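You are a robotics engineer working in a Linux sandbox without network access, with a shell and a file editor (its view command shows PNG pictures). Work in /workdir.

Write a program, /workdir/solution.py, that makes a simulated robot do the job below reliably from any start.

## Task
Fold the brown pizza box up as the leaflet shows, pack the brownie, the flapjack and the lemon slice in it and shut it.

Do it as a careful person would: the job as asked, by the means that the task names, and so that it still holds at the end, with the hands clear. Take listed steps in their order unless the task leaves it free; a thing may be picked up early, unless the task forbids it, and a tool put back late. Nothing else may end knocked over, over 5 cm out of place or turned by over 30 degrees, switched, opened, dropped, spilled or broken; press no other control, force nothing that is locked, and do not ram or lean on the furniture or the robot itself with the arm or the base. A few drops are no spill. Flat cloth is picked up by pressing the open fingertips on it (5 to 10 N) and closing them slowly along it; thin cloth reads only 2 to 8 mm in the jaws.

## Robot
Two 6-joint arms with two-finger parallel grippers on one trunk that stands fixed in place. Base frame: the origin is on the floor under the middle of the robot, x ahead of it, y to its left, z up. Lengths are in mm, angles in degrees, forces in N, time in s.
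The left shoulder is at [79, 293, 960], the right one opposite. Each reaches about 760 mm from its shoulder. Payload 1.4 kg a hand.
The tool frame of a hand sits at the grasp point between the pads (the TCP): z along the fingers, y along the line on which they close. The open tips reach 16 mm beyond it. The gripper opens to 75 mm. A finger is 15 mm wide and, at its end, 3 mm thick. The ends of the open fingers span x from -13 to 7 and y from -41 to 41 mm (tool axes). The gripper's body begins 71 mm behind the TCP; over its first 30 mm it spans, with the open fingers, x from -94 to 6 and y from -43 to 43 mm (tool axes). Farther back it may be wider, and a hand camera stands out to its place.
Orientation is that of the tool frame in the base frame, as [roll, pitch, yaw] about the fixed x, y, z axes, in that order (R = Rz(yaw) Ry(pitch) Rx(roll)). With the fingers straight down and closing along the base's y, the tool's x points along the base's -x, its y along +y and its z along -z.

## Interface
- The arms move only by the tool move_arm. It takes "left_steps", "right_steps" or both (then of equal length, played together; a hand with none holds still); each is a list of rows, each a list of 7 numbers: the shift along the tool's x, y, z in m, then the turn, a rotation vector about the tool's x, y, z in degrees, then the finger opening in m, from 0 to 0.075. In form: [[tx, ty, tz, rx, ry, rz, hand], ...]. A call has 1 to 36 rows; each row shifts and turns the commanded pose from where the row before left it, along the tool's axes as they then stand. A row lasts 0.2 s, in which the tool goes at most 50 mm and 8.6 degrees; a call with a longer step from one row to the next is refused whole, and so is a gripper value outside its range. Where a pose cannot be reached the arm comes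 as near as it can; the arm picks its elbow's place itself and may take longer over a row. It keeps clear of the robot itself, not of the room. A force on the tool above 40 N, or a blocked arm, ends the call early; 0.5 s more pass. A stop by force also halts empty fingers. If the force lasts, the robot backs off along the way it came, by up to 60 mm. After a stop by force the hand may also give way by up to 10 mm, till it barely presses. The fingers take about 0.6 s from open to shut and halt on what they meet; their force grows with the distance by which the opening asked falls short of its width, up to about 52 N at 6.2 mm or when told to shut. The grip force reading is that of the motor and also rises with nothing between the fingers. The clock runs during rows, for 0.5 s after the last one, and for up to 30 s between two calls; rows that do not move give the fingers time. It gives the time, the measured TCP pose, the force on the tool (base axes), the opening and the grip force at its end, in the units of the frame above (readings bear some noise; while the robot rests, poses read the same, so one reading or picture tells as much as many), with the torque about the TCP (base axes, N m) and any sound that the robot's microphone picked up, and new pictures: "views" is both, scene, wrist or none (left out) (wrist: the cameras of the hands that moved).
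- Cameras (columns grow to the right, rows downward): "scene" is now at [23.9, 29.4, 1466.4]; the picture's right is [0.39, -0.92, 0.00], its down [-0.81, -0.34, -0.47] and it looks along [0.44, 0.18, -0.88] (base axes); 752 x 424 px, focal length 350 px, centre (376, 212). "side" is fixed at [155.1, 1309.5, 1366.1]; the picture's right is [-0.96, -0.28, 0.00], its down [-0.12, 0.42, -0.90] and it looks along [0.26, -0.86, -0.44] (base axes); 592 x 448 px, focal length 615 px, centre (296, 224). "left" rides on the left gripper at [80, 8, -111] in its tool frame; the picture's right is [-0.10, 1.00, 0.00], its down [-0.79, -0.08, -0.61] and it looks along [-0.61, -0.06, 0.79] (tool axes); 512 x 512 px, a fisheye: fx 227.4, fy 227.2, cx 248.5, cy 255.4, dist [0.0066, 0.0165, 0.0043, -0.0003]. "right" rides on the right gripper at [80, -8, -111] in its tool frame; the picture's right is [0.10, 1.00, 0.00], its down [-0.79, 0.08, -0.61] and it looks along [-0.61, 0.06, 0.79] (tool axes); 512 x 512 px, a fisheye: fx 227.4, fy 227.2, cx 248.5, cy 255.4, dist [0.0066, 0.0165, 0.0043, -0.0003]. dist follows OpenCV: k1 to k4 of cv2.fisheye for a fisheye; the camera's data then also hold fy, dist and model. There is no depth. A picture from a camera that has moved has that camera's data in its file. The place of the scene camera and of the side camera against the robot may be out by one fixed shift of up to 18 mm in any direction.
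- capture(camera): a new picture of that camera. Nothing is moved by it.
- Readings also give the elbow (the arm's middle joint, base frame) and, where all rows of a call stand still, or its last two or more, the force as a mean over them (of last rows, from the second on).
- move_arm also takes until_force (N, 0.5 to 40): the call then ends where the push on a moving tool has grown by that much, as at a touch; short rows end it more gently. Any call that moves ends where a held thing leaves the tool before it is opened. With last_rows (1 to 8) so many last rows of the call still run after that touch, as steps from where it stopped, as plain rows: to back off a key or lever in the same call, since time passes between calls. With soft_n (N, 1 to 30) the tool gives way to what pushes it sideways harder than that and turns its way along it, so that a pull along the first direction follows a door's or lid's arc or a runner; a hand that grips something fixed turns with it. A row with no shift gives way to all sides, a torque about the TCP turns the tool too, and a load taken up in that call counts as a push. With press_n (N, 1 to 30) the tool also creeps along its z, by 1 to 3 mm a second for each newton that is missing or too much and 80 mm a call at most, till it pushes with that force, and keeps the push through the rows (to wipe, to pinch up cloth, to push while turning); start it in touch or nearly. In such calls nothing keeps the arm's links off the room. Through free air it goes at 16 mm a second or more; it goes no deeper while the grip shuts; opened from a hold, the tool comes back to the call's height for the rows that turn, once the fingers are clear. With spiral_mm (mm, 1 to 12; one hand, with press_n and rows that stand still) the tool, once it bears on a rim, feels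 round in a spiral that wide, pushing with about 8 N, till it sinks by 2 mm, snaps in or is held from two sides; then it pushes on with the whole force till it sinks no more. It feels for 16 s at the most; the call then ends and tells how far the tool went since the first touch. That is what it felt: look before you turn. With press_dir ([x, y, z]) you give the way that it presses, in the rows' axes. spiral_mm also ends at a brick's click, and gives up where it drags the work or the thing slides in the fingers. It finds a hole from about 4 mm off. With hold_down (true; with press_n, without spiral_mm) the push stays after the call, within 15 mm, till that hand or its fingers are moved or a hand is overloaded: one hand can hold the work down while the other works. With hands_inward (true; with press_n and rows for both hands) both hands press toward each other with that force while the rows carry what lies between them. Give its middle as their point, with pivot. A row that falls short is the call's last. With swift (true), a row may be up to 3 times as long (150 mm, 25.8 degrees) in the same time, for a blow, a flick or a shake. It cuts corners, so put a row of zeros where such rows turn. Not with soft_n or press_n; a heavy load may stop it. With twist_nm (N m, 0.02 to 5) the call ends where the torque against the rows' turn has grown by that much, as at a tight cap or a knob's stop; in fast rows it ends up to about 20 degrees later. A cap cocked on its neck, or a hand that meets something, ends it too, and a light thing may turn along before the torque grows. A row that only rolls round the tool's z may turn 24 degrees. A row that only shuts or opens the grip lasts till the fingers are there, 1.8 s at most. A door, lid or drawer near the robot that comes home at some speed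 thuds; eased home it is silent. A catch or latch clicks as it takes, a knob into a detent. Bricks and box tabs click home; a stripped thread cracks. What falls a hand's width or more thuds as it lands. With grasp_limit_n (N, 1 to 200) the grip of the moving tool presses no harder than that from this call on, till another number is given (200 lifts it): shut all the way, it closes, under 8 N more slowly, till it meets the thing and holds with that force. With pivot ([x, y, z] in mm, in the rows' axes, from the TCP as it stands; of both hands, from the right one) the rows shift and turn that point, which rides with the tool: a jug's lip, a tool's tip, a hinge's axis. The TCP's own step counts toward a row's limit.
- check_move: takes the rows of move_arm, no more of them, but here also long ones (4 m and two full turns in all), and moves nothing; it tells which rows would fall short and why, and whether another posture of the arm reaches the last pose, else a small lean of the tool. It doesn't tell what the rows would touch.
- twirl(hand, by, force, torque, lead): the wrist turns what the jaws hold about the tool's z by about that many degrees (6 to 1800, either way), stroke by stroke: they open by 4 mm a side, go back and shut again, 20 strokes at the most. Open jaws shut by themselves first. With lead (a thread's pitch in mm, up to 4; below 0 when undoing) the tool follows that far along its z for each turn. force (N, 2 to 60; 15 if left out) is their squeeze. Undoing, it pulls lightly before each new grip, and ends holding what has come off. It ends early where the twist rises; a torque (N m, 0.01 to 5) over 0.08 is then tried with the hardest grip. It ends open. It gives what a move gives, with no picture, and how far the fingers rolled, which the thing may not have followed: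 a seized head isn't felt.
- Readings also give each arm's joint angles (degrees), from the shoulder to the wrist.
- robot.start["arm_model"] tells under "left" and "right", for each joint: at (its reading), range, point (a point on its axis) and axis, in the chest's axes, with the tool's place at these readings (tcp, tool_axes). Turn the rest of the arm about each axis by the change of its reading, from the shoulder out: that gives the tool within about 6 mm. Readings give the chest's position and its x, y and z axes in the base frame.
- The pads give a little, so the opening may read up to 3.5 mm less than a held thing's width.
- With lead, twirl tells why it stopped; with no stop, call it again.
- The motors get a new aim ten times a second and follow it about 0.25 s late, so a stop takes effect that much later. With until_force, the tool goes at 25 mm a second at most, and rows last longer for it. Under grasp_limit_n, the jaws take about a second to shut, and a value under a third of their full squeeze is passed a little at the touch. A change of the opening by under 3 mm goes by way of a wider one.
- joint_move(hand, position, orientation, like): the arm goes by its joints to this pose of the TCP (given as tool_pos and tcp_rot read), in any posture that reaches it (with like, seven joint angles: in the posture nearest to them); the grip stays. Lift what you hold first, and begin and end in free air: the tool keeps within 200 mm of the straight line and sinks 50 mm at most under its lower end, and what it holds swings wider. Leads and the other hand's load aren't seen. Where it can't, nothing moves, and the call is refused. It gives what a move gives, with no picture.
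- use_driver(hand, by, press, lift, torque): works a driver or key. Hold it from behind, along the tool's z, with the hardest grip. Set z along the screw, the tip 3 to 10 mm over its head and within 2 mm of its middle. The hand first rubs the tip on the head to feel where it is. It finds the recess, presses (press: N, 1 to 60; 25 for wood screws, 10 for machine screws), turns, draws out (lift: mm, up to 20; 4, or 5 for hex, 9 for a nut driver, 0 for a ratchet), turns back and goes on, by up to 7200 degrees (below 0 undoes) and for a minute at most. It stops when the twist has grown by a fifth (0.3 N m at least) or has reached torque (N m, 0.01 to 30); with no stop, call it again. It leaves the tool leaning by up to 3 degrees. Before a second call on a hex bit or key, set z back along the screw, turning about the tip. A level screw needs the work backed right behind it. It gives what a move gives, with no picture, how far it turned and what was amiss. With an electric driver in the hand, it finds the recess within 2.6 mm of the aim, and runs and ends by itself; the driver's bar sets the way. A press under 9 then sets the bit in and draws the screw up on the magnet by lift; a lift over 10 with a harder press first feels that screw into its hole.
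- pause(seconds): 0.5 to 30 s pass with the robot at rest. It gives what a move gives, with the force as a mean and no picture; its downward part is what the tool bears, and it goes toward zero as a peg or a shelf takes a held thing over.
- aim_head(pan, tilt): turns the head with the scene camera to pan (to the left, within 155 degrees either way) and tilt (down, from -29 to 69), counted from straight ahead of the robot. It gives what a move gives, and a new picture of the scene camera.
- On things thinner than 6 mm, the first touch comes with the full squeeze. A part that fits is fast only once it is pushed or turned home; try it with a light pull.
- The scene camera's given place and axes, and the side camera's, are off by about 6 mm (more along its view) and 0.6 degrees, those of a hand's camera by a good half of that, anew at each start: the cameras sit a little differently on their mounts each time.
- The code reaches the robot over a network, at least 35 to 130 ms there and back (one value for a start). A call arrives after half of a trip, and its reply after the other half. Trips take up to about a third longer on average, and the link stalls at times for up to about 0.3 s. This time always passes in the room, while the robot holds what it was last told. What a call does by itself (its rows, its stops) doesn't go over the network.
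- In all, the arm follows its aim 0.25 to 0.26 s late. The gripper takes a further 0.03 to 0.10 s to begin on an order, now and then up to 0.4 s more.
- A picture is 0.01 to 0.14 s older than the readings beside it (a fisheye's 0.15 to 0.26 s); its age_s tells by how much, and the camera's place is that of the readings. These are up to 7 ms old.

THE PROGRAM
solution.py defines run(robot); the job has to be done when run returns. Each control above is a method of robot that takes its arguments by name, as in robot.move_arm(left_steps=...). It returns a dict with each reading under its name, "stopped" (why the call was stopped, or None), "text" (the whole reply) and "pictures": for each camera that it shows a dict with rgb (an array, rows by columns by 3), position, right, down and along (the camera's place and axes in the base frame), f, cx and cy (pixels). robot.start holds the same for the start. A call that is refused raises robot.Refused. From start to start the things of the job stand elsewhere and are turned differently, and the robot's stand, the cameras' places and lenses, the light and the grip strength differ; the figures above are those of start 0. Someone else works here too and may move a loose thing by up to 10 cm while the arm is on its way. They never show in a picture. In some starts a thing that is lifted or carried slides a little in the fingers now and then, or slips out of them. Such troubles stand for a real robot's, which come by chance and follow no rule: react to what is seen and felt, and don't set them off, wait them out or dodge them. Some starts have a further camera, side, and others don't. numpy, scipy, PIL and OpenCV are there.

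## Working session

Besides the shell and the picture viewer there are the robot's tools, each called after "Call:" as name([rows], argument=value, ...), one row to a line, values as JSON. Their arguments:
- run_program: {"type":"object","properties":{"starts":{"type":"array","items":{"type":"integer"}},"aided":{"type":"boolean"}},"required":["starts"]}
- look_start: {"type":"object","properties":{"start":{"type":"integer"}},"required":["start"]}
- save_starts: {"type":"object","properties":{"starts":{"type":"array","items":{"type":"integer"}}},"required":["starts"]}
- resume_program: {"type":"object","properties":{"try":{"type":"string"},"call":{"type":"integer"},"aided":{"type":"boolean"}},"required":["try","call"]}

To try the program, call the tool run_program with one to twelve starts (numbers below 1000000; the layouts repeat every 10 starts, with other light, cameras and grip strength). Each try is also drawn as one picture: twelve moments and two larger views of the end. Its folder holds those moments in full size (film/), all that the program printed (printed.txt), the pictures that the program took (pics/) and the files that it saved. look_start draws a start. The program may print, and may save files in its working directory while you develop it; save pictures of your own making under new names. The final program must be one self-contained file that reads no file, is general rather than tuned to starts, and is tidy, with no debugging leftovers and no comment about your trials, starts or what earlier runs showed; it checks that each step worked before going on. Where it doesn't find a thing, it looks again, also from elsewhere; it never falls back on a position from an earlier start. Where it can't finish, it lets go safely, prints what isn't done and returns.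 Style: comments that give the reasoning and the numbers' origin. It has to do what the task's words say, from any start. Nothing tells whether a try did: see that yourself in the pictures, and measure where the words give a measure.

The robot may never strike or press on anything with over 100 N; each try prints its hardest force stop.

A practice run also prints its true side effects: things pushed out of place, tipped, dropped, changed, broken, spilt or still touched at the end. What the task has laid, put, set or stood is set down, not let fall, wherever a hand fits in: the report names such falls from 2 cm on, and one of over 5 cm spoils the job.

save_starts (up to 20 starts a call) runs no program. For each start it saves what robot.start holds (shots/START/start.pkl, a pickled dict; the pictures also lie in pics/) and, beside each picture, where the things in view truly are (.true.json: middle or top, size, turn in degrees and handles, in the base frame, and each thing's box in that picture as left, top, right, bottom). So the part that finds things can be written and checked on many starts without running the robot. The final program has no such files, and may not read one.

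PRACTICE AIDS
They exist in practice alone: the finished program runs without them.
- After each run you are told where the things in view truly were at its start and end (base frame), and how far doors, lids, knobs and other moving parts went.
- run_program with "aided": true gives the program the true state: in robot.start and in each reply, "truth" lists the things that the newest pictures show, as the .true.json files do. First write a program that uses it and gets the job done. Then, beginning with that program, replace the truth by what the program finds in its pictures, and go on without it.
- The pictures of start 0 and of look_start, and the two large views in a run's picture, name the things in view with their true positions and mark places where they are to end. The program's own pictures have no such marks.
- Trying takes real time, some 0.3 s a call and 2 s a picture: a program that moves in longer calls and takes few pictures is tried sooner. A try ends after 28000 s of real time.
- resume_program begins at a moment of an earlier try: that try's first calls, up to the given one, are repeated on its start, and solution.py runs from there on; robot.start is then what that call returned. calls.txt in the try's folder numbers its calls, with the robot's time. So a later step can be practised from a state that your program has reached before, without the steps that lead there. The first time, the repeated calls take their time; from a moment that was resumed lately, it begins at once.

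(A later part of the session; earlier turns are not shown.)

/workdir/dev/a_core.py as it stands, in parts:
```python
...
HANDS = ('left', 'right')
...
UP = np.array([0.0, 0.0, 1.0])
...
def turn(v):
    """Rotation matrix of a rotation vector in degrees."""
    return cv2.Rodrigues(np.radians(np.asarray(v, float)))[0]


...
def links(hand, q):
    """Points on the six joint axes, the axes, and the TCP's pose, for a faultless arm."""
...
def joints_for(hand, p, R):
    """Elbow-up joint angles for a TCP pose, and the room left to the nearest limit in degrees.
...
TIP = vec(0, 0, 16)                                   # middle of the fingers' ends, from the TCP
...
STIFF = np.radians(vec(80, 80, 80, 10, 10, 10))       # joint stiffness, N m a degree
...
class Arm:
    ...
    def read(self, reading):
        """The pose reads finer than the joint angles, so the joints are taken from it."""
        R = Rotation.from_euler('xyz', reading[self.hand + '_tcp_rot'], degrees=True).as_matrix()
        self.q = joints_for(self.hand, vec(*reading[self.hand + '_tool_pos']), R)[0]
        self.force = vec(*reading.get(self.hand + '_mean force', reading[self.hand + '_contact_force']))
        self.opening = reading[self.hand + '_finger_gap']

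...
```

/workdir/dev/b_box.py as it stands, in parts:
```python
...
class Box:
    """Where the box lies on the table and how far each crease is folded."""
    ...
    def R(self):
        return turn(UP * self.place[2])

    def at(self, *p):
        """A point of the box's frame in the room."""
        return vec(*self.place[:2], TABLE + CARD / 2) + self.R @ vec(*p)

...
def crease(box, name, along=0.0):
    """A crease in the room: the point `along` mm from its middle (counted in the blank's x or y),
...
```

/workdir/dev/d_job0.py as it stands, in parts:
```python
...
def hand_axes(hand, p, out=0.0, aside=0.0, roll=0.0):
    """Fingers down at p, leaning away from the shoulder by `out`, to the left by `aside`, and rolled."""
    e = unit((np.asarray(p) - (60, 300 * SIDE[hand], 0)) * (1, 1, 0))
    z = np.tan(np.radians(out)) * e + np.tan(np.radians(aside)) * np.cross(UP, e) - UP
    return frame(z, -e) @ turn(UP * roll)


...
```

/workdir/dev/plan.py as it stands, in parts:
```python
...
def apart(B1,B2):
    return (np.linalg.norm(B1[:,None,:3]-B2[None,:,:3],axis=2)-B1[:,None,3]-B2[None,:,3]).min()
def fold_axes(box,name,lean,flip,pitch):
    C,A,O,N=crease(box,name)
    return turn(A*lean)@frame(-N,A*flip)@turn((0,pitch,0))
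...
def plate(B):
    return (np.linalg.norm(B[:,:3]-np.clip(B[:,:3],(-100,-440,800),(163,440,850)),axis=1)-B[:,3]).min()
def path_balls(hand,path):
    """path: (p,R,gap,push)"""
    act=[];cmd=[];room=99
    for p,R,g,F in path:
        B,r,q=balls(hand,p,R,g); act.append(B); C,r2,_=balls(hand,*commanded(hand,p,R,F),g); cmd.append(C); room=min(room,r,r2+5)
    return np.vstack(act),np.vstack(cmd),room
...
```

```bash
cd /workdir/dev; nproc; cat > o10.py <<'E'
exec(open('plan.py').read())
import itertools,sys
from multiprocessing import Pool
def strongest(hand,p,R,side):
    q,_=joints_for(hand,p-R@TIP,R); P,A,tcp,ax=links(hand,q); J=np.cross(A,(p-P)/1000)
    for F in np.arange(22,6,-1.):
        if np.linalg.norm(links(hand,q+J@(-F*UP+side)/STIFF)[2]-tcp)<88: break
    return F
def job(a):
    name,place=a; b=Box(*place); res=[]; s=1 if name[-1]=='+' else -1
    for hand in HANDS:
      oh='left' if hand=='right' else 'right'
      for along in (-60,-30,0,30,60):
        works=[]
        for flip in (1,-1):
          C,A,O,N=crease(b,name,along); path=[]
          for t,tilt in ((0,6),(8,-5),(30,-5),(60,-5),(90,-5),(120,-5),(150,-5)):
            d=turn(A*t)@O; path.append((C+(61 if t<10 else 50)*d,fold_axes(b,name,tilt,flip,0),0,4.6*np.cross(A,d)-(7 if t<40 else 3)*d))
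          if min(joints_for(hand,p-R@TIP,R)[1] for p,R,_,_ in path)<14: continue
          a2,c2,room2=path_balls(hand,path)
          if room2>12 and plate(a2)>10 and plate(c2)>0: works.append((flip,a2,c2,room2))
        if not works: continue
        for out,aside,roll in itertools.product((5,15,25,35),(-25,0,25),(-90,-45,0,45,90)):
          p=b.at(-5*s,along,2); R=hand_axes(oh,p,out,aside,roll)
          if joints_for(oh,p-R@TIP,R)[1]<14: continue
          F=strongest(oh,p,R,3.5*O)
          if F<11: continue
          a,c,room=path_balls(oh,[(p,R,0,-F*UP)])
          if plate(c)<0 or plate(a)<10: continue
          for flip,a2,c2,room2 in works:
            m=min(apart(a,a2),apart(c,c2)+10)
            if m>14: res.append((int(F),round(m),hand[0],along,flip,round(room2),out,aside,roll))
    return a,sorted(res,reverse=True)[:2]
jobs=[(n,(x,y,w)) for n in ('side+','side-') for x in (380,410) for y in (90,150,210,260) for w in (-20,0,20,40)]
with Pool() as P:
    for a,r in P.map(job,jobs):
        if r: print(a,r)
E
time python3 o10.py
```

```text
2
[[ 335.2   89.1  790.8    0. ]
 [ 382.8   78.8  753.3    0. ]
 [ 414.5   43.6  752.4    0. ]
 [ 322.8   68.7  790.6    0. ]
 [ 398.4   18.6  748.4    0. ]
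 [ 360.6   43.6  769.5    0. ]
 [ 322.9   55.8  805.9    0. ]
 [ 398.4    5.7  763.7    0. ]
 [ 341.7  118.1  768.1    0. ]
 [ 367.8  110.9  747.6    0. ]
 [ 364.   114.6  812.2    0. ]
 [ 402.4   96.1  767.9    0. ]
 [ 434.2   60.9  766.9    0. ]
 [ 377.9  117.3  831.4    0. ]
 [ 453.4   67.2  789.2    0. ]
 [ 415.7   92.2  810.3    0. ]
 [ 377.9  104.4  846.7    0. ]
 [ 453.5   54.3  804.5    0. ]
 [ 357.4  131.9  779.8    0. ]
 [ 379.6  121.3  756.4    0. ]
 [ 290.   102.1  881.6   18. ]
 [ 317.2   82.8  867.9    8. ]
 [ 343.6   65.3  853.1    8. ]
 [ 388.2   35.7  828.2   30. ]
 [ 388.2   16.4  851.1   30. ]
 [ 388.3   -2.9  874.1   32. ]
 [ 415.4   30.6  797.6   15. ]
 [ 426.4   40.8  894.1   38. ]
 [ 361.4  -19.7  928.6   42. ]
 [ 233.4 -138.7 1155.6   42. ]
 [ 254.8 -118.9 1117.7   42. ]
 [ 276.1  -99.  1079.9   42. ]
 [ 297.4  -79.2 1042.1   42. ]
 [ 318.7  -59.4 1004.3   42. ]
 [ 340.1  -39.6  966.4   42. ]
 [ 361.4  -19.7  928.6   42. ]
 [  74.6 -286.4  960.    45. ]
 [ 101.1 -261.8  985.1   45. ]
 [ 127.6 -237.2 1010.2   45. ]
 [ 154.  -212.5 1035.3   45. ]
 [ 180.5 -187.9 1060.4   45. ]
 [ 207.  -163.3 1085.5   45. ]
 [ 233.4 -138.7 1110.6   45. ]] [(18, 16, 'l', 60, -1, 17, 25, -25, 0), (17, 36, 'l', 60, -1, 17, 25, -25, -45)]
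[[ 318.8   76.9  790.8    0. ]
 [ 366.6   67.3  753.3    0. ]
 [ 398.9   32.6  752.4    0. ]
 [ 306.8   56.3  790.6    0. ]
 [ 383.1    7.3  748.4    0. ]
 [ 345.    31.8  769.5    0. ]
 [ 307.    43.4  805.9    0. ]
 [ 383.3   -5.5  763.7    0. ]
 [ 324.9  105.9  768.1    0. ]
 [ 351.1   99.1  747.6    0. ]
 [ 347.3  102.8  812.2    0. ]
 [ 386.    84.9  767.9    0. ]
 [ 418.3   50.2  766.9    0. ]
 [ 361.1  105.7  831.4    0. ]
 [ 437.4   56.8  789.2    0. ]
 [ 399.3   81.2  810.3    0. ]
 [ 361.3   92.8  846.7    0. ]
 [ 437.6   43.9  804.5    0. ]
 [ 340.4  120.1  779.8    0. ]
 [ 362.8  109.7  756.4    0. ]
 [ 273.5   89.2  881.6   18. ]
 [ 301.    70.3  867.9    8. ]
 [ 327.6   53.2  853.1    8. ]
 [ 372.7   24.3  828.2   30. ]
 [ 373.     5.   851.1   30. ]
 [ 373.3  -14.3  874.1   32. ]
 [ 399.9   19.6  797.6   15. ]
 [ 411.3   29.6  893.9   38. ]
 [ 346.6  -31.   928.8   42. ]
 [ 227.3 -143.  1165.7   42. ]
 [ 247.2 -124.3 1126.2   42. ]
 [ 267.1 -105.7 1086.8   42. ]
 [ 287.   -87.  1047.3   42. ]
 [ 306.9  -68.4 1007.8   42. ]
 [ 326.7  -49.7  968.3   42. ]
 [ 346.6  -31.   928.8   42. ]
 [  74.6 -286.3  960.    45. ]
 [ 100.  -262.4  986.8   45. ]
 [ 125.5 -238.5 1013.6   45. ]
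 [ 150.9 -214.7 1040.4   45. ]
 [ 176.4 -190.8 1067.2   45. ]
 [ 201.8 -166.9 1093.9   45. ]
 [ 227.3 -143.  1120.7   45. ]] [(20, 14, 'l', 30, -1, 29, 25, -25, 0), (19, 31, 'l', 0, -1, 15, 15, -25, -90)]
[[ 357.2  153.8  790.8    0. ]
 [ 405.1  145.   753.3    0. ]
 [ 438.   110.9  752.4    0. ]
 [ 345.5  133.   790.6    0. ]
 [ 422.6   85.4  748.4    0. ]
 [ 384.1  109.2  769.5    0. ]
 [ 346.   120.1  805.9    0. ]
 [ 423.1   72.5  763.7    0. ]
 [ 362.8  183.   768.1    0. ]
 [ 389.1  176.6  747.6    0. ]
 [ 385.2  180.2  812.2    0. ]
 [ 424.2  163.   767.9    0. ]
 [ 457.1  128.9  766.9    0. ]
 [ 399.   183.3  831.4    0. ]
 [ 476.1  135.7  789.2    0. ]
 [ 437.5  159.5  810.3    0. ]
 [ 399.4  170.5  846.7    0. ]
 [ 476.5  122.8  804.5    0. ]
 [ 378.   197.4  779.8    0. ]
 [ 400.6  187.4  756.4    0. ]
 [ 311.6  165.4  881.6   18. ]
 [ 339.4  147.   867.9    8. ]
 [ 366.4  130.3  853.1    8. ]
 [ 411.9  102.2  828.2   30. ]
 [ 412.6   82.9  851.1   30. ]
 [ 413.2   63.6  874.1   32. ]
 [ 439.2   97.9  797.6   15. ]
 [ 448.5  109.2  894.8   38. ]
 [ 387.1   44.5  928.1   42. ]
 [ 240.8 -109.6 1109.1   42. ]
 [ 265.2  -83.9 1079.    42. ]
 [ 289.6  -58.2 1048.8   42. ]
 [ 313.9  -32.5 1018.6   42. ]
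 [ 338.3   -6.9  988.4   42. ]
 [ 362.7   18.8  958.3   42. ]
 [ 387.1   44.5  928.1   42. ]
 [  73.8 -285.5  960.    45. ]
 [ 101.6 -256.2  977.4   45. ]
 [ 129.4 -226.9  994.7   45. ]
 [ 157.3 -197.5 1012.1   45. ]
 [ 185.1 -168.2 1029.4   45. ]
 [ 213.  -138.9 1046.8   45. ]
 [ 240.8 -109.6 1064.1   45. ]] [(14, 26, 'l', 30, 1, 15, 25, 0, -45), (13, 43, 'l', 30, 1, 15, 35, -25, -45)]
[[ 338.4  148.1  790.8    0. ]
 [ 386.5  140.5  753.3    0. ]
 [ 420.2  107.1  752.4    0. ]
 [ 327.2  127.   790.6    0. ]
 [ 405.5   81.3  748.4    0. ]
 [ 366.3  104.1  769.5    0. ]
 [ 328.   114.1  805.9    0. ]
 [ 406.2   68.4  763.7    0. ]
 [ 343.2  177.4  768.1    0. ]
 [ 369.7  171.6  747.6    0. ]
 [ 365.7  175.1  812.2    0. ]
 [ 405.1  158.9  767.9    0. ]
 [ 438.8  125.6  766.9    0. ]
 [ 379.4  178.6  831.4    0. ]
 [ 457.7  132.9  789.2    0. ]
 [ 418.5  155.8  810.3    0. ]
 [ 380.2  165.8  846.7    0. ]
 [ 458.4  120.   804.5    0. ]
 [ 358.1  192.1  779.8    0. ]
 [ 380.9  182.7  756.4    0. ]
 [ 292.5  158.5  881.6   18. ]
 [ 320.8  140.8  867.9    8. ]
 [ 348.2  124.8  853.1    8. ]
 [ 394.3   97.8  828.2   30. ]
 [ 395.5   78.5  851.1   30. ]
 [ 396.6   59.2  874.1   32. ]
 [ 421.7   94.2  797.6   15. ]
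 [ 431.1  105.6  894.7   38. ]
 [ 370.9   39.8  928.2   42. ]
 [ 233.3 -110.6 1121.8   42. ]
 [ 256.2  -85.5 1089.6   42. ]
 [ 279.2  -60.5 1057.3   42. ]
 [ 302.1  -35.4 1025.    42. ]
 [ 325.   -10.3  992.7   42. ]
 [ 347.9   14.7  960.5   42. ]
 [ 370.9   39.8  928.2   42. ]
 [  73.5 -285.2  960.    45. ]
 [ 100.1 -256.1  979.5   45. ]
 [ 126.8 -227.   998.9   45. ]
 [ 153.4 -197.9 1018.4   45. ]
 [ 180.  -168.8 1037.9   45. ]
 [ 206.7 -139.7 1057.4   45. ]
 [ 233.3 -110.6 1076.8   45. ]] [(14, 48, 'l', 30, -1, 15, 35, -25, -45), (14, 40, 'l', 30, -1, 15, 25, -25, -90)]
[[ 322.1  135.9  790.8    0. ]
 [ 370.3  129.   753.3    0. ]
 [ 404.5   96.2  752.4    0. ]
 [ 311.2  114.6  790.6    0. ]
 [ 390.2   70.1  748.4    0. ]
 [ 350.7   92.4  769.5    0. ]
 [ 312.2  101.8  805.9    0. ]
 [ 391.2   57.3  763.7    0. ]
 [ 326.5  165.3  768.1    0. ]
 [ 353.   160.   747.6    0. ]
 [ 349.   163.4  812.2    0. ]
 [ 388.7  147.8  767.9    0. ]
 [ 422.9  115.   766.9    0. ]
 [ 362.6  167.1  831.4    0. ]
 [ 441.6  122.6  789.2    0. ]
 [ 402.1  144.8  810.3    0. ]
 [ 363.6  154.2  846.7    0. ]
 [ 442.5  109.8  804.5    0. ]
 [ 341.1  180.2  779.8    0. ]
 [ 364.   171.2  756.4    0. ]
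 [ 276.1  145.6  881.6   18. ]
 [ 304.6  128.3  867.9    8. ]
 [ 332.2  112.8  853.1    8. ]
 [ 378.8   86.5  828.2   30. ]
 [ 380.2   67.2  851.1   30. ]
 [ 381.7   48.   874.1   32. ]
 [ 406.3   83.3  797.6   15. ]
 [ 415.8   94.7  894.5   38. ]
 [ 356.2   28.5  928.3   42. ]
 [ 227.  -114.8 1135.8   42. ]
 [ 248.5  -90.9 1101.2   42. ]
 [ 270.   -67.  1066.6   42. ]
 [ 291.6  -43.1 1032.    42. ]
 [ 313.1  -19.3  997.5   42. ]
 [ 334.6    4.6  962.9   42. ]
 [ 356.2   28.5  928.3   42. ]
 [  73.4 -285.1  960.    45. ]
 [  99.  -256.8  981.8   45. ]
 [ 124.6 -228.4 1003.6   45. ]
 [ 150.2 -200.  1025.4   45. ]
 [ 175.8 -171.6 1047.2   45. ]
 [ 201.4 -143.2 1069.    45. ]
 [ 227.  -114.8 1090.8   45. ]] [(18, 14, 'l', 0, -1, 23, 25, -25, 0), (16, 35, 'l', 30, -1, 30, 25, -25, -45)]
[[ 357.2  153.8  790.8    0. ]
 [ 405.1  145.   753.3    0. ]
 [ 438.   110.9  752.4    0. ]
 [ 345.5  133.   790.6    0. ]
 [ 422.6   85.4  748.4    0. ]
 [ 384.1  109.2  769.5    0. ]
 [ 346.   120.1  805.9    0. ]
 [ 423.1   72.5  763.7    0. ]
 [ 362.8  183.   768.1    0. ]
 [ 389.1  176.6  747.6    0. ]
 [ 385.2  180.2  812.2    0. ]
 [ 424.2  163.   767.9    0. ]
 [ 457.1  128.9  766.9    0. ]
 [ 399.   183.3  831.4    0. ]
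 [ 476.1  135.7  789.2    0. ]
 [ 437.5  159.5  810.3    0. ]
 [ 399.4  170.5  846.7    0. ]
 [ 476.5  122.8  804.5    0. ]
 [ 378.   197.4  779.8    0. ]
 [ 400.6  187.4  756.4    0. ]
 [ 311.6  165.4  881.6   18. ]
 [ 339.4  147.   867.9    8. ]
 [ 366.4  130.3  853.1    8. ]
 [ 411.9  102.2  828.2   30. ]
 [ 412.6   82.9  851.1   30. ]
 [ 413.2   63.6  874.1   32. ]
 [ 439.2   97.9  797.6   15. ]
 [ 448.5  109.2  894.8   38. ]
 [ 387.1   44.5  928.1   42. ]
 [ 240.8 -109.6 1109.1   42. ]
 [ 265.2  -83.9 1079.    42. ]
 [ 289.6  -58.2 1048.8   42. ]
 [ 313.9  -32.5 1018.6   42. ]
 [ 338.3   -6.9  988.4   42. ]
 [ 362.7   18.8  958.3   42. ]
 [ 387.1   44.5  928.1   42. ]
 [  73.8 -285.5  960.    45. ]
 [ 101.6 -256.2  977.4   45. ]
 [ 129.4 -226.9  994.7   45. ]
 [ 157.3 -197.5 1012.1   45. ]
 [ 185.1 -168.2 1029.4   45. ]
 [ 213.  -138.9 1046.8   45. ]
 [ 240.8 -109.6 1064.1   45. ]] [(14, 26, 'l', -30, 1, 15, 25, 0, -45), (13, 43, 'l', -30, 1, 15, 35, -25, -45)]
[[ 349.3  179.7  790.8    0. ]
 [ 397.5  172.6  753.3    0. ]
 [ 431.6  139.7  752.4    0. ]
 [ 338.4  158.5  790.6    0. ]
 [ 417.2  113.7  748.4    0. ]
 [ 377.8  136.1  769.5    0. ]
 [ 339.3  145.6  805.9    0. ]
 [ 418.1  100.8  763.7    0. ]
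 [ 353.8  209.   768.1    0. ]
 [ 380.3  203.6  747.6    0. ]
 [ 376.3  207.1  812.2    0. ]
 [ 415.9  191.3  767.9    0. ]
 [ 450.   158.4  766.9    0. ]
 [ 390.   210.7  831.4    0. ]
 [ 468.7  165.9  789.2    0. ]
 [ 429.4  188.3  810.3    0. ]
 [ 390.9  197.9  846.7    0. ]
 [ 469.7  153.1  804.5    0. ]
 [ 368.5  224.   779.8    0. ]
 [ 391.4  214.8  756.4    0. ]
 [ 303.3  189.6  881.6   18. ]
 [ 331.8  172.2  867.9    8. ]
 [ 359.3  156.5  853.1    8. ]
 [ 405.8  130.1  828.2   30. ]
 [ 407.2  110.8  851.1   30. ]
 [ 408.5   91.5  874.1   32. ]
 [ 433.3  126.8  797.6   15. ]
 [ 441.8  138.6  895.    38. ]
 [ 383.2   71.2  928.    42. ]
 [ 236.9  -96.8 1091.4   42. ]
 [ 261.3  -68.8 1064.2   42. ]
 [ 285.7  -40.8 1036.9   42. ]
 [ 310.   -12.8 1009.7   42. ]
 [ 334.4   15.2  982.5   42. ]
 [ 358.8   43.2  955.2   42. ]
 [ 383.2   71.2  928.    42. ]
 [  73.1 -284.9  960.    45. ]
 [ 100.4 -253.6  974.4   45. ]
 [ 127.7 -222.2  988.8   45. ]
 [ 155.  -190.8 1003.2   45. ]
 [ 182.3 -159.5 1017.6   45. ]
 [ 209.6 -128.1 1032.    45. ]
 [ 236.9  -96.8 1046.4   45. ]] [(12, 21, 'l', 30, -1, 20, 35, 0, -45), (11, 43, 'l', 30, -1, 20, 35, -25, -90)]
[[ 324.8  195.2  790.8    0. ]
 [ 373.3  190.7  753.3    0. ]
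 [ 409.   159.5  752.4    0. ]
 [ 315.   173.5  790.6    0. ]
 [ 396.   132.8  748.4    0. ]
 [ 355.5  153.1  769.5    0. ]
 [ 316.6  160.7  805.9    0. ]
 [ 397.6  120.   763.7    0. ]
 [ 327.8  224.8  768.1    0. ]
 [ 354.6  220.7  747.6    0. ]
 [ 350.4  224.   812.2    0. ]
 [ 390.7  210.3  767.9    0. ]
 [ 426.5  179.1  766.9    0. ]
 [ 363.8  228.3  831.4    0. ]
 [ 444.8  187.6  789.2    0. ]
 [ 404.3  208.   810.3    0. ]
 [ 365.4  215.5  846.7    0. ]
 [ 446.4  174.8  804.5    0. ]
 [ 341.7  240.4  779.8    0. ]
 [ 365.   232.5  756.4    0. ]
 [ 278.4  202.7  881.6   18. ]
 [ 307.7  186.8  867.9    8. ]
 [ 336.   172.6  853.1    8. ]
 [ 383.8  148.6  828.2   30. ]
 [ 386.2  129.4  851.1   30. ]
 [ 388.5  110.3  874.1   32. ]
 [ 411.4  146.7  797.6   15. ]
 [ 419.3  159.   895.    38. ]
 [ 364.2   88.6  928.    42. ]
 [ 226.4  -87.4 1089.8   42. ]
 [ 249.4  -58.1 1062.9   42. ]
 [ 272.4  -28.7 1035.9   42. ]
 [ 295.3    0.6 1008.9   42. ]
 [ 318.3   29.9  981.9   42. ]
 [ 341.3   59.3  954.9   42. ]
 [ 364.2   88.6  928.    42. ]
 [  72.3 -284.3  960.    45. ]
 [  98.  -251.4  974.1   45. ]
 [ 123.7 -218.6  988.3   45. ]
 [ 149.4 -185.8 1002.4   45. ]
 [ 175.1 -153.  1016.6   45. ]
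 [ 200.8 -120.2 1030.7   45. ]
 [ 226.4  -87.4 1044.8   45. ]] [(14, 19, 'l', 0, -1, 25, 35, -25, 0), (14, 14, 'l', 0, -1, 25, 25, -25, 90)]
[[ 353.1  141.6  784.1    0. ]
 [ 408.   167.4  774.3    0. ]
 [ 450.6  158.   793.     0. ]
 [ 356.9  118.2  781.3    0. ]
 [ 456.1  129.4  785.7    0. ]
 [ 406.5  123.8  783.5    0. ]
 [ 357.6  105.3  796.6    0. ]
 [ 456.9  116.6  801.     0. ]
 [ 350.6  172.3  763.     0. ]
 [ 381.6  185.2  757.9    0. ]
 [ 348.1  174.9  812.4    0. ]
 [ 404.6  190.2  793.6    0. ]
 [ 447.1  180.7  812.3    0. ]
 [ 347.3  181.9  835.2    0. ]
 [ 446.5  193.1  839.7    0. ]
 [ 396.9  187.5  837.4    0. ]
 [ 348.   169.   850.5    0. ]
 [ 447.3  180.2  855.     0. ]
 [ 347.8  190.5  778.4    0. ]
 [ 379.5  198.9  769.5    0. ]
 [ 274.5  110.2  841.4   18. ]
 [ 310.3  113.   844.5    8. ]
 [ 345.1  116.9  846.1    8. ]
 [ 403.6  123.5  848.7   30. ]
 [ 404.8  104.2  871.7   30. ]
 [ 405.9   84.9  894.6   32. ]
 [ 438.6  140.4  835.    15. ]
 [ 439.4  131.8  915.7   38. ]
 [ 380.4   64.6  948.4   42. ]
 [ 232.9 -103.2 1110.6   42. ]
 [ 257.5  -75.2 1083.6   42. ]
 [ 282.1  -47.3 1056.5   42. ]
 [ 306.6  -19.3 1029.5   42. ]
 [ 331.2    8.7 1002.5   42. ]
 [ 355.8   36.6  975.5   42. ]
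 [ 380.4   64.6  948.4   42. ]
 [  73.2 -285.   960.    45. ]
 [  99.8 -254.7  977.6   45. ]
 [ 126.4 -224.4  995.2   45. ]
 [ 153.1 -194.1 1012.8   45. ]
 [ 179.7 -163.8 1030.4   45. ]
 [ 206.3 -133.5 1048.    45. ]
 [ 232.9 -103.2 1065.6   45. ]] [(12, 22, 'l', -60, 1, 19, 25, -25, -90), (11, 38, 'l', -60, 1, 19, 35, -25, -45)]
[[ 354.4  174.6  790.7    0. ]
 [ 410.2  199.3  798.6    0. ]
 [ 441.7  194.2  833.7    0. ]
 [ 357.8  151.2  793.6    0. ]
 [ 448.1  164.8  834.2    0. ]
 [ 403.   158.   813.9    0. ]
 [ 351.9  141.3  810.     0. ]
 [ 442.3  155.   850.6    0. ]
 [ 361.9  201.   765.2    0. ]
 [ 393.1  213.4  770.4    0. ]
 [ 340.7  212.4  808.5    0. ]
 [ 400.9  225.1  810.8    0. ]
 [ 432.4  220.   845.8    0. ]
 [ 331.6  223.4  827.7    0. ]
 [ 421.9  237.   868.2    0. ]
 [ 376.8  230.2  848.     0. ]
 [ 325.7  213.5  844.1    0. ]
 [ 416.1  227.2  884.6    0. ]
 [ 354.4  221.6  775.     0. ]
 [ 387.5  228.8  777.7    0. ]
 [ 258.3  152.7  817.5   18. ]
 [ 290.2  156.6  833.8    8. ]
 [ 321.9  161.4  848.     8. ]
 [ 375.2  169.4  871.9   30. ]
 [ 366.4  154.7  896.5   30. ]
 [ 357.6  139.9  921.    32. ]
 [ 413.6  184.2  870.1   15. ]
 [ 388.9  186.9  945.    38. ]
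 [ 337.6  111.   971.3   42. ]
 [ 206.6  -82.9 1110.5   42. ]
 [ 228.5  -50.6 1087.3   42. ]
 [ 250.3  -18.3 1064.1   42. ]
 [ 272.1   14.1 1040.9   42. ]
 [ 294.    46.4 1017.7   42. ]
 [ 315.8   78.7  994.5   42. ]
 [ 337.6  111.   971.3   42. ]
 [  71.2 -283.4  960.    45. ]
 [  93.8 -250.   977.6   45. ]
 [ 116.3 -216.6  995.2   45. ]
 [ 138.9 -183.2 1012.8   45. ]
 [ 161.5 -149.7 1030.3   45. ]
 [ 184.1 -116.3 1047.9   45. ]
 [ 206.6  -82.9 1065.5   45. ]] [(13, 23, 'l', -60, 1, 16, 35, -25, 0), (12, 43, 'l', -60, 1, 16, 35, -25, -45)]
[[ 398.5  221.1  806.3    0. ]
 [ 348.3  256.4  810.1    0. ]
 [ 316.2  261.1  844.7    0. ]
 [ 410.6  225.7  826.4    0. ]
 [ 331.8  270.4  868.6    0. ]
 [ 371.2  248.   847.5    0. ]
 [ 411.5  212.8  841.7    0. ]
 [ 332.7  257.6  883.9    0. ]
 [ 390.7  238.   773.9    0. ]
 [ 363.1  257.5  777.5    0. ]
 [ 371.5  193.7  784.9    0. ]
 [ 329.8  237.7  795.6    0. ]
 [ 297.7  242.4  830.1    0. ]
 [ 359.   173.4  785.6    0. ]
 [ 280.2  218.1  827.8    0. ]
 [ 319.6  195.8  806.7    0. ]
 [ 359.9  160.5  800.9    0. ]
 [ 281.1  205.3  843.1    0. ]
 [ 376.   223.1  762.2    0. ]
 [ 352.1  246.3  768.8    0. ]
 [ 450.   132.9  808.9   18. ]
 [ 421.7  147.7  825.6    8. ]
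 [ 394.2  163.4  840.4    8. ]
 [ 347.7  189.8  865.4   30. ]
 [ 349.   170.5  888.3   30. ]
 [ 350.4  151.3  911.3   32. ]
 [ 318.4  218.7  865.3   15. ]
< truncated lines 459-493 >
...69.8  119.9  779.8    0. ]
 [ 391.6  108.5  756.4    0. ]
 [ 301.5   92.3  881.6   18. ]
 [ 328.    72.1  867.9    8. ]
 [ 353.9   53.8  853.1    8. ]
 [ 397.5   22.8  828.2   30. ]
 [ 396.9    3.5  851.1   30. ]
 [ 396.3  -15.8  874.1   32. ]
 [ 424.4   16.7  797.6   15. ]
 [ 435.9   26.5  894.1   38. ]
 [ 368.8  -31.7  928.6   42. ]
 [ 238.1 -145.3 1157.    42. ]
 [ 259.9 -126.4 1118.9   42. ]
 [ 281.7 -107.4 1080.9   42. ]
 [ 303.5  -88.5 1042.8   42. ]
 [ 325.2  -69.6 1004.7   42. ]
 [ 347.   -50.6  966.7   42. ]
 [ 368.8  -31.7  928.6   42. ]
 [  75.1 -286.9  960.    45. ]
 [ 102.3 -263.3  985.3   45. ]
 [ 129.4 -239.7 1010.7   45. ]
 [ 156.6 -216.1 1036.    45. ]
 [ 183.7 -192.5 1061.3   45. ]
 [ 210.9 -168.9 1086.6   45. ]
 [ 238.1 -145.3 1112.    45. ]] [(18, 14, 'l', 60, -1, 27, 25, -25, 0), (17, 37, 'l', 60, -1, 27, 15, -25, -90)]
[[ 349.5  136.7  790.8    0. ]
 [ 397.4  127.6  753.3    0. ]
 [ 430.1   93.3  752.4    0. ]
 [ 337.8  115.9  790.6    0. ]
 [ 414.6   67.9  748.4    0. ]
 [ 376.2   91.9  769.5    0. ]
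 [ 338.1  103.   805.9    0. ]
 [ 415.    55.   763.7    0. ]
 [ 355.2  165.8  768.1    0. ]
 [ 381.5  159.3  747.6    0. ]
 [ 377.6  162.9  812.2    0. ]
 [ 416.6  145.5  767.9    0. ]
 [ 449.3  111.2  766.9    0. ]
 [ 391.4  166.   831.4    0. ]
 [ 468.3  118.   789.2    0. ]
 [ 429.9  142.   810.3    0. ]
 [ 391.8  153.1  846.7    0. ]
 [ 468.7  105.1  804.5    0. ]
 [ 370.6  180.1  779.8    0. ]
 [ 393.   170.   756.4    0. ]
 [ 304.   148.4  881.6   18. ]
 [ 331.7  129.9  867.9    8. ]
 [ 358.6  113.1  853.1    8. ]
 [ 404.    84.8  828.2   30. ]
 [ 404.6   65.5  851.1   30. ]
 [ 405.1   46.2  874.1   32. ]
 [ 431.3   80.4  797.6   15. ]
 [ 441.    91.4  894.7   38. ]
 [ 378.8   27.5  928.2   42. ]
 [ 238.1 -117.  1124.6   42. ]
 [ 261.6  -92.9 1091.9   42. ]
 [ 285.   -68.8 1059.2   42. ]
 [ 308.5  -44.7 1026.4   42. ]
 [ 331.9  -20.7  993.7   42. ]
 [ 355.4    3.4  961.    42. ]
 [ 378.8   27.5  928.2   42. ]
 [  73.9 -285.7  960.    45. ]
 [ 101.3 -257.6  979.9   45. ]
 [ 128.7 -229.5  999.9   45. ]
 [ 156.  -201.3 1019.8   45. ]
 [ 183.4 -173.2 1039.8   45. ]
 [ 210.7 -145.1 1059.7   45. ]
 [ 238.1 -117.  1079.6   45. ]] [(15, 18, 'l', 30, -1, 18, 35, -25, 0), (15, 14, 'l', 30, -1, 18, 25, -25, 90)]
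[[ 390.2  217.3  806.3    0. ]
 [ 339.7  252.1  810.1    0. ]
 [ 307.6  256.5  844.7    0. ]
 [ 402.3  221.9  826.4    0. ]
 [ 323.1  266.   868.6    0. ]
 [ 362.7  244.   847.5    0. ]
 [ 403.3  209.1  841.7    0. ]
 [ 324.1  253.2  883.9    0. ]
 [ 382.3  234.1  773.9    0. ]
 [ 354.6  253.4  777.5    0. ]
 [ 363.5  189.7  784.9    0. ]
 [ 321.4  233.3  795.6    0. ]
 [ 289.3  237.7  830.1    0. ]
 [ 351.2  169.2  785.6    0. ]
 [ 272.   213.3  827.8    0. ]
 [ 311.6  191.2  806.7    0. ]
 [ 352.2  156.4  800.9    0. ]
 [ 273.   200.4  843.1    0. ]
 [ 367.7  219.   762.2    0. ]
 [ 343.6  242.1  768.8    0. ]
 [ 442.5  129.5  808.9   18. ]
 [ 414.1  144.1  825.6    8. ]
 [ 386.4  159.5  840.4    8. ]
 [ 339.7  185.5  865.4   30. ]
 [ 341.2  166.3  888.3   30. ]
 [ 342.8  147.   911.3   32. ]
 [ 310.1  214.2  865.3   15. ]
 [ 368.3  197.4  935.2   38. ]
 [ 320.2  119.9  962.8   42. ]
 [ 198.4  -76.6 1108.7   42. ]
 [ 218.7  -43.9 1084.4   42. ]
 [ 239.   -11.1 1060.1   42. ]
 [ 259.3   21.6 1035.7   42. ]
 [ 279.6   54.4 1011.4   42. ]
 [ 299.9   87.1  987.1   42. ]
 [ 320.2  119.9  962.8   42. ]
 [  70.5 -283.   960.    45. ]
 [  91.9 -248.6  977.3   45. ]
 [ 113.2 -214.2  994.6   45. ]
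 [ 134.5 -179.8 1011.8   45. ]
 [ 155.8 -145.4 1029.1   45. ]
 [ 177.1 -111.  1046.4   45. ]
 [ 198.4  -76.6 1063.7   45. ]] [(12, 20, 'l', 30, -1, 20, 35, 0, -45), (11, 51, 'l', 30, -1, 20, 35, -25, -90)]
[[ 389.9   95.4  798.8    0. ]
 [ 434.    80.2  758.8    0. ]
 [ 465.6   44.8  759.4    0. ]
 [ 377.6   75.3  802.1    0. ]
 [ 449.2   19.7  759.9    0. ]
 [ 413.4   47.5  781.     0. ]
 [ 379.    64.3  818.8    0. ]
 [ 450.6    8.8  776.6    0. ]
 [ 394.3  121.4  772.2    0. ]
 [ 418.6  111.5  750.6    0. ]
 [ 420.4  123.   814.3    0. ]
 [ 454.9   99.   769.4    0. ]
 [ 486.5   63.6  770.     0. ]
 [ 436.   127.9  831.8    0. ]
 [ 507.5   72.3  789.5    0. ]
 [ 471.7  100.1  810.6    0. ]
 [ 437.3  117.   848.5    0. ]
 [ 508.9   61.4  806.2    0. ]
 [ 411.   136.4  780.7    0. ]
 [ 431.1  122.8  756.9    0. ]
 [ 352.8  119.8  890.8   18. ]
 [ 378.7   98.7  877.3    8. ]
 [ 403.8   79.3  862.5    8. ]
 [ 446.    46.5  837.6   30. ]
 [ 448.1   30.1  862.6   30. ]
 [ 450.1   13.7  887.6   32. ]
 [ 470.4   37.4  805.6   15. ]
 [ 492.9   56.6  897.    38. ]
 [ 430.3    5.   946.8   42. ]
 [ 260.5 -134.8 1115.4   42. ]
 [ 288.8 -111.5 1087.3   42. ]
 [ 317.1  -88.2 1059.2   42. ]
 [ 345.4  -64.9 1031.1   42. ]
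 [ 373.7  -41.6 1003.    42. ]
 [ 402.   -18.3  974.9   42. ]
 [ 430.3    5.   946.8   42. ]
 [  75.4 -287.3  960.    45. ]
 [ 106.3 -261.9  978.4   45. ]
 [ 137.1 -236.5  996.8   45. ]
 [ 168.  -211.  1015.2   45. ]
 [ 198.8 -185.6 1033.6   45. ]
 [ 229.7 -160.2 1052.    45. ]
 [ 260.5 -134.8 1070.4   45. ]] [(17, 27, 'l', 0, -1, 16, 15, 25, 0), (14, 27, 'l', 0, -1, 16, 25, 25, 0)]
[[ 308.2  133.4  790.8    0. ]
 [ 299.9   85.4  753.3    0. ]
 [ 266.1   52.2  752.4    0. ]
 [ 287.2  144.9  790.6    0. ]
 [ 240.4   67.3  748.4    0. ]
 [ 263.8  106.1  769.5    0. ]
 [ 274.4  144.3  805.9    0. ]
 [ 227.6   66.7  763.7    0. ]
 [ 337.4  128.2  768.1    0. ]
 [ 331.3  101.8  747.6    0. ]
 [ 334.8  105.7  812.2    0. ]
 [ 318.1   66.5  767.9    0. ]
 [ 284.2   33.3  766.9    0. ]
 [ 338.1   92.   831.4    0. ]
 [ 291.3   14.4  789.2    0. ]
 [ 314.7   53.2  810.3    0. ]
 [ 325.3   91.4  846.7    0. ]
 [ 278.4   13.8  804.5    0. ]
 [ 351.9  113.   779.8    0. ]
 [ 342.2   90.4  756.4    0. ]
 [ 319.3  179.1  881.6   18. ]
 [ 301.1  151.1  867.9    8. ]
 [ 284.7  124.   853.1    8. ]
 [ 257.1   78.2  828.2   30. ]
 [ 237.8   77.3  851.1   30. ]
 [ 218.5   76.5  874.1   32. ]
 [ 253.1   50.8  797.6   15. ]
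 [ 194.2  120.3  838.7   38. ]
 [ 207.8  102.2  931.3   42. ]
 [ 165.1  159.3 1218.2   42. ]
 [ 172.2  149.7 1170.4   42. ]
 [ 179.3  140.2 1122.6   42. ]
 [ 186.4  130.7 1074.7   42. ]
 [ 193.6  121.2 1026.9   42. ]
 [ 200.7  111.7  979.1   42. ]
 [ 207.8  102.2  931.3   42. ]
 [  72.   284.   960.    45. ]
 [  87.5  263.2  995.5   45. ]
 [ 103.   242.4 1031.1   45. ]
 [ 118.5  221.6 1066.6   45. ]
 [ 134.1  200.8 1102.1   45. ]
 [ 149.6  180.  1137.7   45. ]
 [ 165.1  159.3 1173.2   45. ]] [(22, 28, 'r', 0, 1, 20, 15, -25, 0), (22, 28, 'r', -30, 1, 25, 15, -25, 0)]
[[ 376.7   85.   784.1    0. ]
 [ 434.   105.3  774.3    0. ]
 [ 475.4   91.7  793.     0. ]
 [ 378.2   61.4  781.3    0. ]
 [ 478.1   62.7  785.7    0. ]
 [ 428.1   62.1  783.5    0. ]
 [ 377.7   48.5  796.6    0. ]
 [ 477.6   49.9  801.     0. ]
 [ 377.3  115.9  763.     0. ]
 [ 409.4  125.7  757.9    0. ]
 [ 375.   118.7  812.4    0. ]
 [ 432.8  128.3  793.6    0. ]
 [ 474.2  114.7  812.3    0. ]
 [ 374.9  125.7  835.2    0. ]
 [ 474.8  127.   839.7    0. ]
 [ 424.9  126.4  837.4    0. ]
 [ 374.4  112.8  850.5    0. ]
 [ 474.3  114.2  855.     0. ]
 [ 376.3  134.2  778.4    0. ]
 [ 408.7  139.4  769.5    0. ]
 [ 295.4   61.6  841.4   18. ]
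 [ 331.3   60.8  844.5    8. ]
 [ 366.3   61.2  846.1    8. ]
 [ 425.2   62.1  848.7   30. ]
 [ 424.5   42.8  871.7   30. ]
 [ 423.7   23.5  894.6   32. ]
 [ 461.7   75.4  835.    15. ]
 [ 462.2   66.4  915.4   38. ]
 [ 396.2    6.3  948.6   42. ]
 [ 243.3 -133.  1138.1   42. ]
 [ 268.8 -109.8 1106.5   42. ]
 [ 294.3  -86.6 1074.9   42. ]
 [ 319.8  -63.3 1043.3   42. ]
 [ 345.3  -40.1 1011.8   42. ]
 [ 370.7  -16.9  980.2   42. ]
 [ 396.2    6.3  948.6   42. ]
 [  74.8 -286.5  960.    45. ]
 [ 102.9 -260.9  982.2   45. ]
 [ 131.  -235.3 1004.4   45. ]
 [ 159.1 -209.8 1026.5   45. ]
 [ 187.2 -184.2 1048.7   45. ]
 [ 215.3 -158.6 1070.9   45. ]
 [ 243.3 -133.  1093.1   45. ]] [(14, 27, 'l', -30, -1, 18, 25, 25, 0), (13, 27, 'l', 0, -1, 18, 25, 25, 0)]
[[ 345.5  142.7  790.8    0. ]
 [ 341.2   94.2  753.3    0. ]
 [ 310.3   58.2  752.4    0. ]
 [ 323.7  152.4  790.6    0. ]
 [ 283.5   71.1  748.4    0. ]
 [ 303.6  111.8  769.5    0. ]
 [ 310.9  150.7  805.9    0. ]
 [ 270.7   69.5  763.7    0. ]
 [ 375.1  139.9  768.1    0. ]
 [ 371.2  113.1  747.6    0. ]
 [ 374.4  117.3  812.2    0. ]
 [ 360.9   76.8  767.9    0. ]
 [ 330.    40.9  766.9    0. ]
 [ 378.8  103.9  831.4    0. ]
 [ 338.6   22.6  789.2    0. ]
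 [ 358.7   63.3  810.3    0. ]
 [ 366.1  102.2  846.7    0. ]
 [ 325.9   21.   804.5    0. ]
 [ 390.8  126.   779.8    0. ]
 [ 383.   102.7  756.4    0. ]
 [ 352.8  189.2  881.6   18. ]
 [ 337.   159.8  867.9    8. ]
 [ 322.9  131.3  853.1    8. ]
 [ 299.2   83.4  828.2   30. ]
 [ 280.1   80.9  851.1   30. ]
 [ 260.9   78.5  874.1   32. ]
 [ 297.5   55.8  797.6   15. ]
 [ 232.1  118.5  837.7   38. ]
 [ 246.4  103.4  930.6   42. ]
 [ 186.3  166.8 1212.3   42. ]
 [ 196.3  156.2 1165.3   42. ]
 [ 206.3  145.7 1118.4   42. ]
 [ 216.3  135.1 1071.5   42. ]
 [ 226.4  124.5 1024.5   42. ]
 [ 236.4  113.9  977.6   42. ]
 [ 246.4  103.4  930.6   42. ]
 [  73.8  285.5  960.    45. ]
 [  92.5  265.7  994.5   45. ]
 [ 111.3  245.9 1029.1   45. ]
 [ 130.   226.1 1063.6   45. ]
 [ 148.8  206.4 1098.2   45. ]
 [ 167.5  186.6 1132.7   45. ]
 [ 186.3  166.8 1167.3   45. ]] [(22, 27, 'r', -60, 1, 23, 15, -25, 0), (22, 26, 'r', -30, 1, 18, 15, -25, 0)]
[[ 340.6   56.5  790.8    0. ]
 [ 326.    10.   753.3    0. ]
 [ 288.1  -18.5  752.4    0. ]
 [ 321.4   70.6  790.6    0. ]
 [ 264.7   -0.1  748.4    0. ]
 [ 293.    35.3  769.5    0. ]
 [ 308.5   71.7  805.9    0. ]
 [ 251.8    1.   763.7    0. ]
 [ 368.9   47.4  768.1    0. ]
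 [ 359.3   22.   747.6    0. ]
 [ 363.3   25.4  812.2    0. ]
 [ 341.5  -11.2  767.9    0. ]
 [ 303.6  -39.6  766.9    0. ]
 [ 364.8   11.4  831.4    0. ]
 [ 308.1  -59.3  789.2    0. ]
 [ 336.4  -24.   810.3    0. ]
 [ 352.    12.5  846.7    0. ]
 [ 295.2  -58.2  804.5    0. ]
 [ 381.3   30.4  779.8    0. ]
 [ 368.6    9.3  756.4    0. ]
 [ 357.7  100.3  881.6   18. ]
 [ 336.    74.9  867.9    8. ]
 [ 316.1   50.2  853.1    8. ]
 [ 282.7    8.5  828.2   30. ]
 [ 263.4   10.2  851.1   30. ]
 [ 244.2   11.9  874.1   32. ]
 [ 275.1  -18.1  797.6   15. ]
 [ 222.9   55.4  836.4   38. ]
 [ 233.2   39.9  929.8   42. ]
 [ 169.9  135.  1199.7   42. ]
 [ 180.4  119.1 1154.7   42. ]
 [ 191.   103.3 1109.8   42. ]
 [ 201.6   87.4 1064.8   42. ]
 [ 212.1   71.6 1019.8   42. ]
 [ 222.7   55.7  974.8   42. ]
 [ 233.2   39.9  929.8   42. ]
 [  71.1  283.4  960.    45. ]
 [  87.6  258.6  992.5   45. ]
 [ 104.   233.9 1024.9   45. ]
 [ 120.5  209.2 1057.4   45. ]
 [ 137.   184.4 1089.8   45. ]
 [ 153.4  159.7 1122.3   45. ]
 [ 169.9  135.  1154.7   45. ]] [(13, 28, 'l', 0, -1, 20, 25, 25, 0), (12, 28, 'l', 30, -1, 27, 25, 25, 0)]
[[ 337.5  131.1  790.8    0. ]
 [ 331.2   82.8  753.3    0. ]
 [ 298.7   48.3  752.4    0. ]
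 [ 316.1  141.7  790.6    0. ]
 [ 272.5   62.3  748.4    0. ]
 [ 294.3  102.   769.5    0. ]
 [ 303.3  140.6  805.9    0. ]
 [ 259.7   61.2  763.7    0. ]
 [ 366.9  127.   768.1    0. ]
 [ 361.9  100.4  747.6    0. ]
 [ 365.3  104.5  812.2    0. ]
 [ 350.1   64.7  767.9    0. ]
 [ 317.7   30.1  766.9    0. ]
 [ 369.1   90.9  831.4    0. ]
 [ 325.5   11.5  789.2    0. ]
 [ 347.3   51.2  810.3    0. ]
 [ 356.3   89.8  846.7    0. ]
 [ 312.7   10.4  804.5    0. ]
 [ 382.1  112.5  779.8    0. ]
 [ 373.3   89.5  756.4    0. ]
 [ 346.8  177.2  881.6   18. ]
 [ 329.8  148.5  867.9    8. ]
 [ 314.5  120.7  853.1    8. ]
 [ 288.8   73.9  828.2   30. ]
 [ 269.5   72.2  851.1   30. ]
 [ 250.3   70.6  874.1   32. ]
 [ 285.9   46.4  797.6   15. ]
 [ 223.2  111.9  837.7   38. ]
 [ 236.9   96.1  930.7   42. ]
 [ 180.   161.6 1212.5   42. ]
 [ 189.5  150.7 1165.5   42. ]
 [ 199.   139.8 1118.6   42. ]
 [ 208.5  128.8 1071.6   42. ]
 [ 217.9  117.9 1024.6   42. ]
 [ 227.4  107.   977.6   42. ]
 [ 236.9   96.1  930.7   42. ]
 [  73.1  284.9  960.    45. ]
 [  90.9  264.3  994.6   45. ]
 [ 108.8  243.8 1029.2   45. ]
 [ 126.6  223.3 1063.8   45. ]
 [ 144.4  202.7 1098.3   45. ]
 [ 162.2  182.2 1132.9   45. ]
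 [ 180.   161.6 1167.5   45. ]] [(22, 27, 'r', 30, 1, 18, 15, -25, 0), (22, 27, 'r', 0, 1, 23, 15, -25, 0)]
[[ 392.7   57.4  784.1    0. ]
 [ 451.    74.3  774.3    0. ]
 [ 491.6   58.2  793.     0. ]
 [ 392.7   33.7  781.3    0. ]
 [ 492.5   29.1  785.7    0. ]
 [ 442.6   31.4  783.5    0. ]
 [ 391.5   20.9  796.6    0. ]
 [ 491.3   16.3  801.     0. ]
 [ 395.1   88.2  763.     0. ]
 [ 427.7   96.   757.9    0. ]
 [ 393.    91.2  812.4    0. ]
 [ 451.2   97.3  793.6    0. ]
 [ 491.8   81.2  812.3    0. ]
 [ 393.3   98.1  835.2    0. ]
 [ 493.1   93.5  839.7    0. ]
 [ 443.2   95.8  837.4    0. ]
 [ 392.    85.3  850.5    0. ]
 [ 491.8   80.7  855.     0. ]
 [ 395.2  106.6  778.4    0. ]
 [ 427.9  109.8  769.5    0. ]
 [ 310.1   38.9  841.4   18. ]
 [ 345.9   35.9  844.5    8. ]
 [ 380.9   34.3  846.1    8. ]
 [ 439.7   31.6  848.7   30. ]
 [ 437.8   12.4  871.7   30. ]
 [ 435.9   -6.8  894.6   32. ]
 [ 476.9   42.7  835.    15. ]
 [ 477.1   33.6  915.3   38. ]
 [ 407.4  -22.1  948.7   42. ]
 [ 250.1 -147.9 1145.6   42. ]
 [ 276.4 -127.  1112.8   42. ]
 [ 302.6 -106.  1079.9   42. ]
 [ 328.8  -85.  1047.1   42. ]
 [ 355.   -64.1 1014.3   42. ]
 [ 381.2  -43.1  981.5   42. ]
 [ 407.4  -22.1  948.7   42. ]
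 [  75.6 -287.5  960.    45. ]
 [ 104.7 -264.2  983.4   45. ]
 [ 133.8 -241.  1006.9   45. ]
 [ 162.9 -217.7 1030.3   45. ]
 [ 192.  -194.5 1053.7   45. ]
 [ 221.1 -171.2 1077.1   45. ]
 [ 250.1 -147.9 1100.6   45. ]] [(14, 27, 'l', -60, -1, 18, 25, 25, 0), (13, 27, 'l', -30, -1, 25, 25, 25, 0)]
[[ 355.5  161.8  790.8    0. ]
 [ 354.5  113.1  753.3    0. ]
 [ 326.    75.2  752.4    0. ]
 [ 333.1  170.   790.6    0. ]
 [ 298.4   86.3  748.4    0. ]
 [ 315.7  128.2  769.5    0. ]
 [ 320.5  167.6  805.9    0. ]
 [ 285.8   83.8  763.7    0. ]
 [ 385.2  161.   768.1    0. ]
 [ 383.1  134.   747.6    0. ]
 [ 386.   138.4  812.2    0. ]
 [ 375.3   97.2  767.9    0. ]
 [ 346.8   59.3  766.9    0. ]
 [ 391.3  125.3  831.4    0. ]
 [ 356.6   41.6  789.2    0. ]
 [ 374.    83.4  810.3    0. ]
 [ 378.7  122.8  846.7    0. ]
 [ 344.    39.1  804.5    0. ]
 [ 401.8  148.2  779.8    0. ]
 [ 395.6  124.4  756.4    0. ]
 [ 359.7  208.7  881.6   18. ]
 [ 345.9  178.3  867.9    8. ]
 [ 333.8  149.   853.1    8. ]
 [ 313.3   99.6  828.2   30. ]
 [ 294.3   95.9  851.1   30. ]
 [ 275.4   92.1  874.1   32. ]
 [ 313.4   72.   797.6   15. ]
 [ 243.9  130.2  837.7   38. ]
 [ 259.2  116.   930.6   42. ]
 [ 194.9  175.4 1212.2   42. ]
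 [ 205.6  165.5 1165.3   42. ]
 [ 216.3  155.6 1118.3   42. ]
 [ 227.1  145.7 1071.4   42. ]
 [ 237.8  135.8 1024.5   42. ]
 [ 248.5  125.9  977.6   42. ]
 [ 259.2  116.   930.6   42. ]
 [  74.7  286.4  960.    45. ]
 [  94.7  267.9  994.5   45. ]
 [ 114.8  249.4 1029.1   45. ]
 [ 134.8  230.9 1063.6   45. ]
 [ 154.8  212.4 1098.1   45. ]
 [ 174.9  193.9 1132.7   45. ]
 [ 194.9  175.4 1167.2   45. ]] [(22, 26, 'r', -30, 1, 21, 15, -25, 0), (22, 25, 'r', 0, 1, 17, 15, -25, 0)]
real	0m11.061s
user	0m20.641s
sys	0m0.153s
```

```bash
cd /workdir/dev; sed -i 's/^def job(a):/def job(arg):/; s/name,place=a;/name,place=arg;/; s/return a,sorted(res,reverse=True)\[:2\]/return arg,sorted(res,reverse=True)[:1]/' o10.py; python3 o10.py | tr -d "'(),[]" | head -70
```

```text
side+ 380 90 20 18 16 l 60 -1 17 25 -25 0
side+ 380 90 40 20 14 l 30 -1 29 25 -25 0
side+ 380 150 0 14 26 l 30 1 15 25 0 -45
side+ 380 150 20 14 48 l 30 -1 15 35 -25 -45
side+ 380 150 40 18 14 l 0 -1 23 25 -25 0
side+ 380 210 0 14 26 l -30 1 15 25 0 -45
side+ 380 210 20 12 21 l 30 -1 20 35 0 -45
side+ 380 210 40 14 19 l 0 -1 25 35 -25 0
side+ 380 260 -20 12 22 l -60 1 19 25 -25 -90
side+ 380 260 0 13 23 l -60 1 16 35 -25 0
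side+ 380 260 40 11 39 l 0 -1 23 35 0 -90
side+ 410 90 40 18 14 l 60 -1 27 25 -25 0
side+ 410 150 40 15 18 l 30 -1 18 35 -25 0
side+ 410 210 40 12 20 l 30 -1 20 35 0 -45
side- 380 90 -20 17 27 l 0 -1 16 15 25 0
side- 380 90 40 22 28 r 0 1 20 15 -25 0
side- 380 150 -20 14 27 l -30 -1 18 25 25 0
side- 380 150 40 22 27 r -60 1 23 15 -25 0
side- 410 90 -20 13 28 l 0 -1 20 25 25 0
side- 410 90 40 22 27 r 30 1 18 15 -25 0
side- 410 150 -20 14 27 l -60 -1 18 25 25 0
side- 410 150 40 22 26 r -30 1 21 15 -25 0
```

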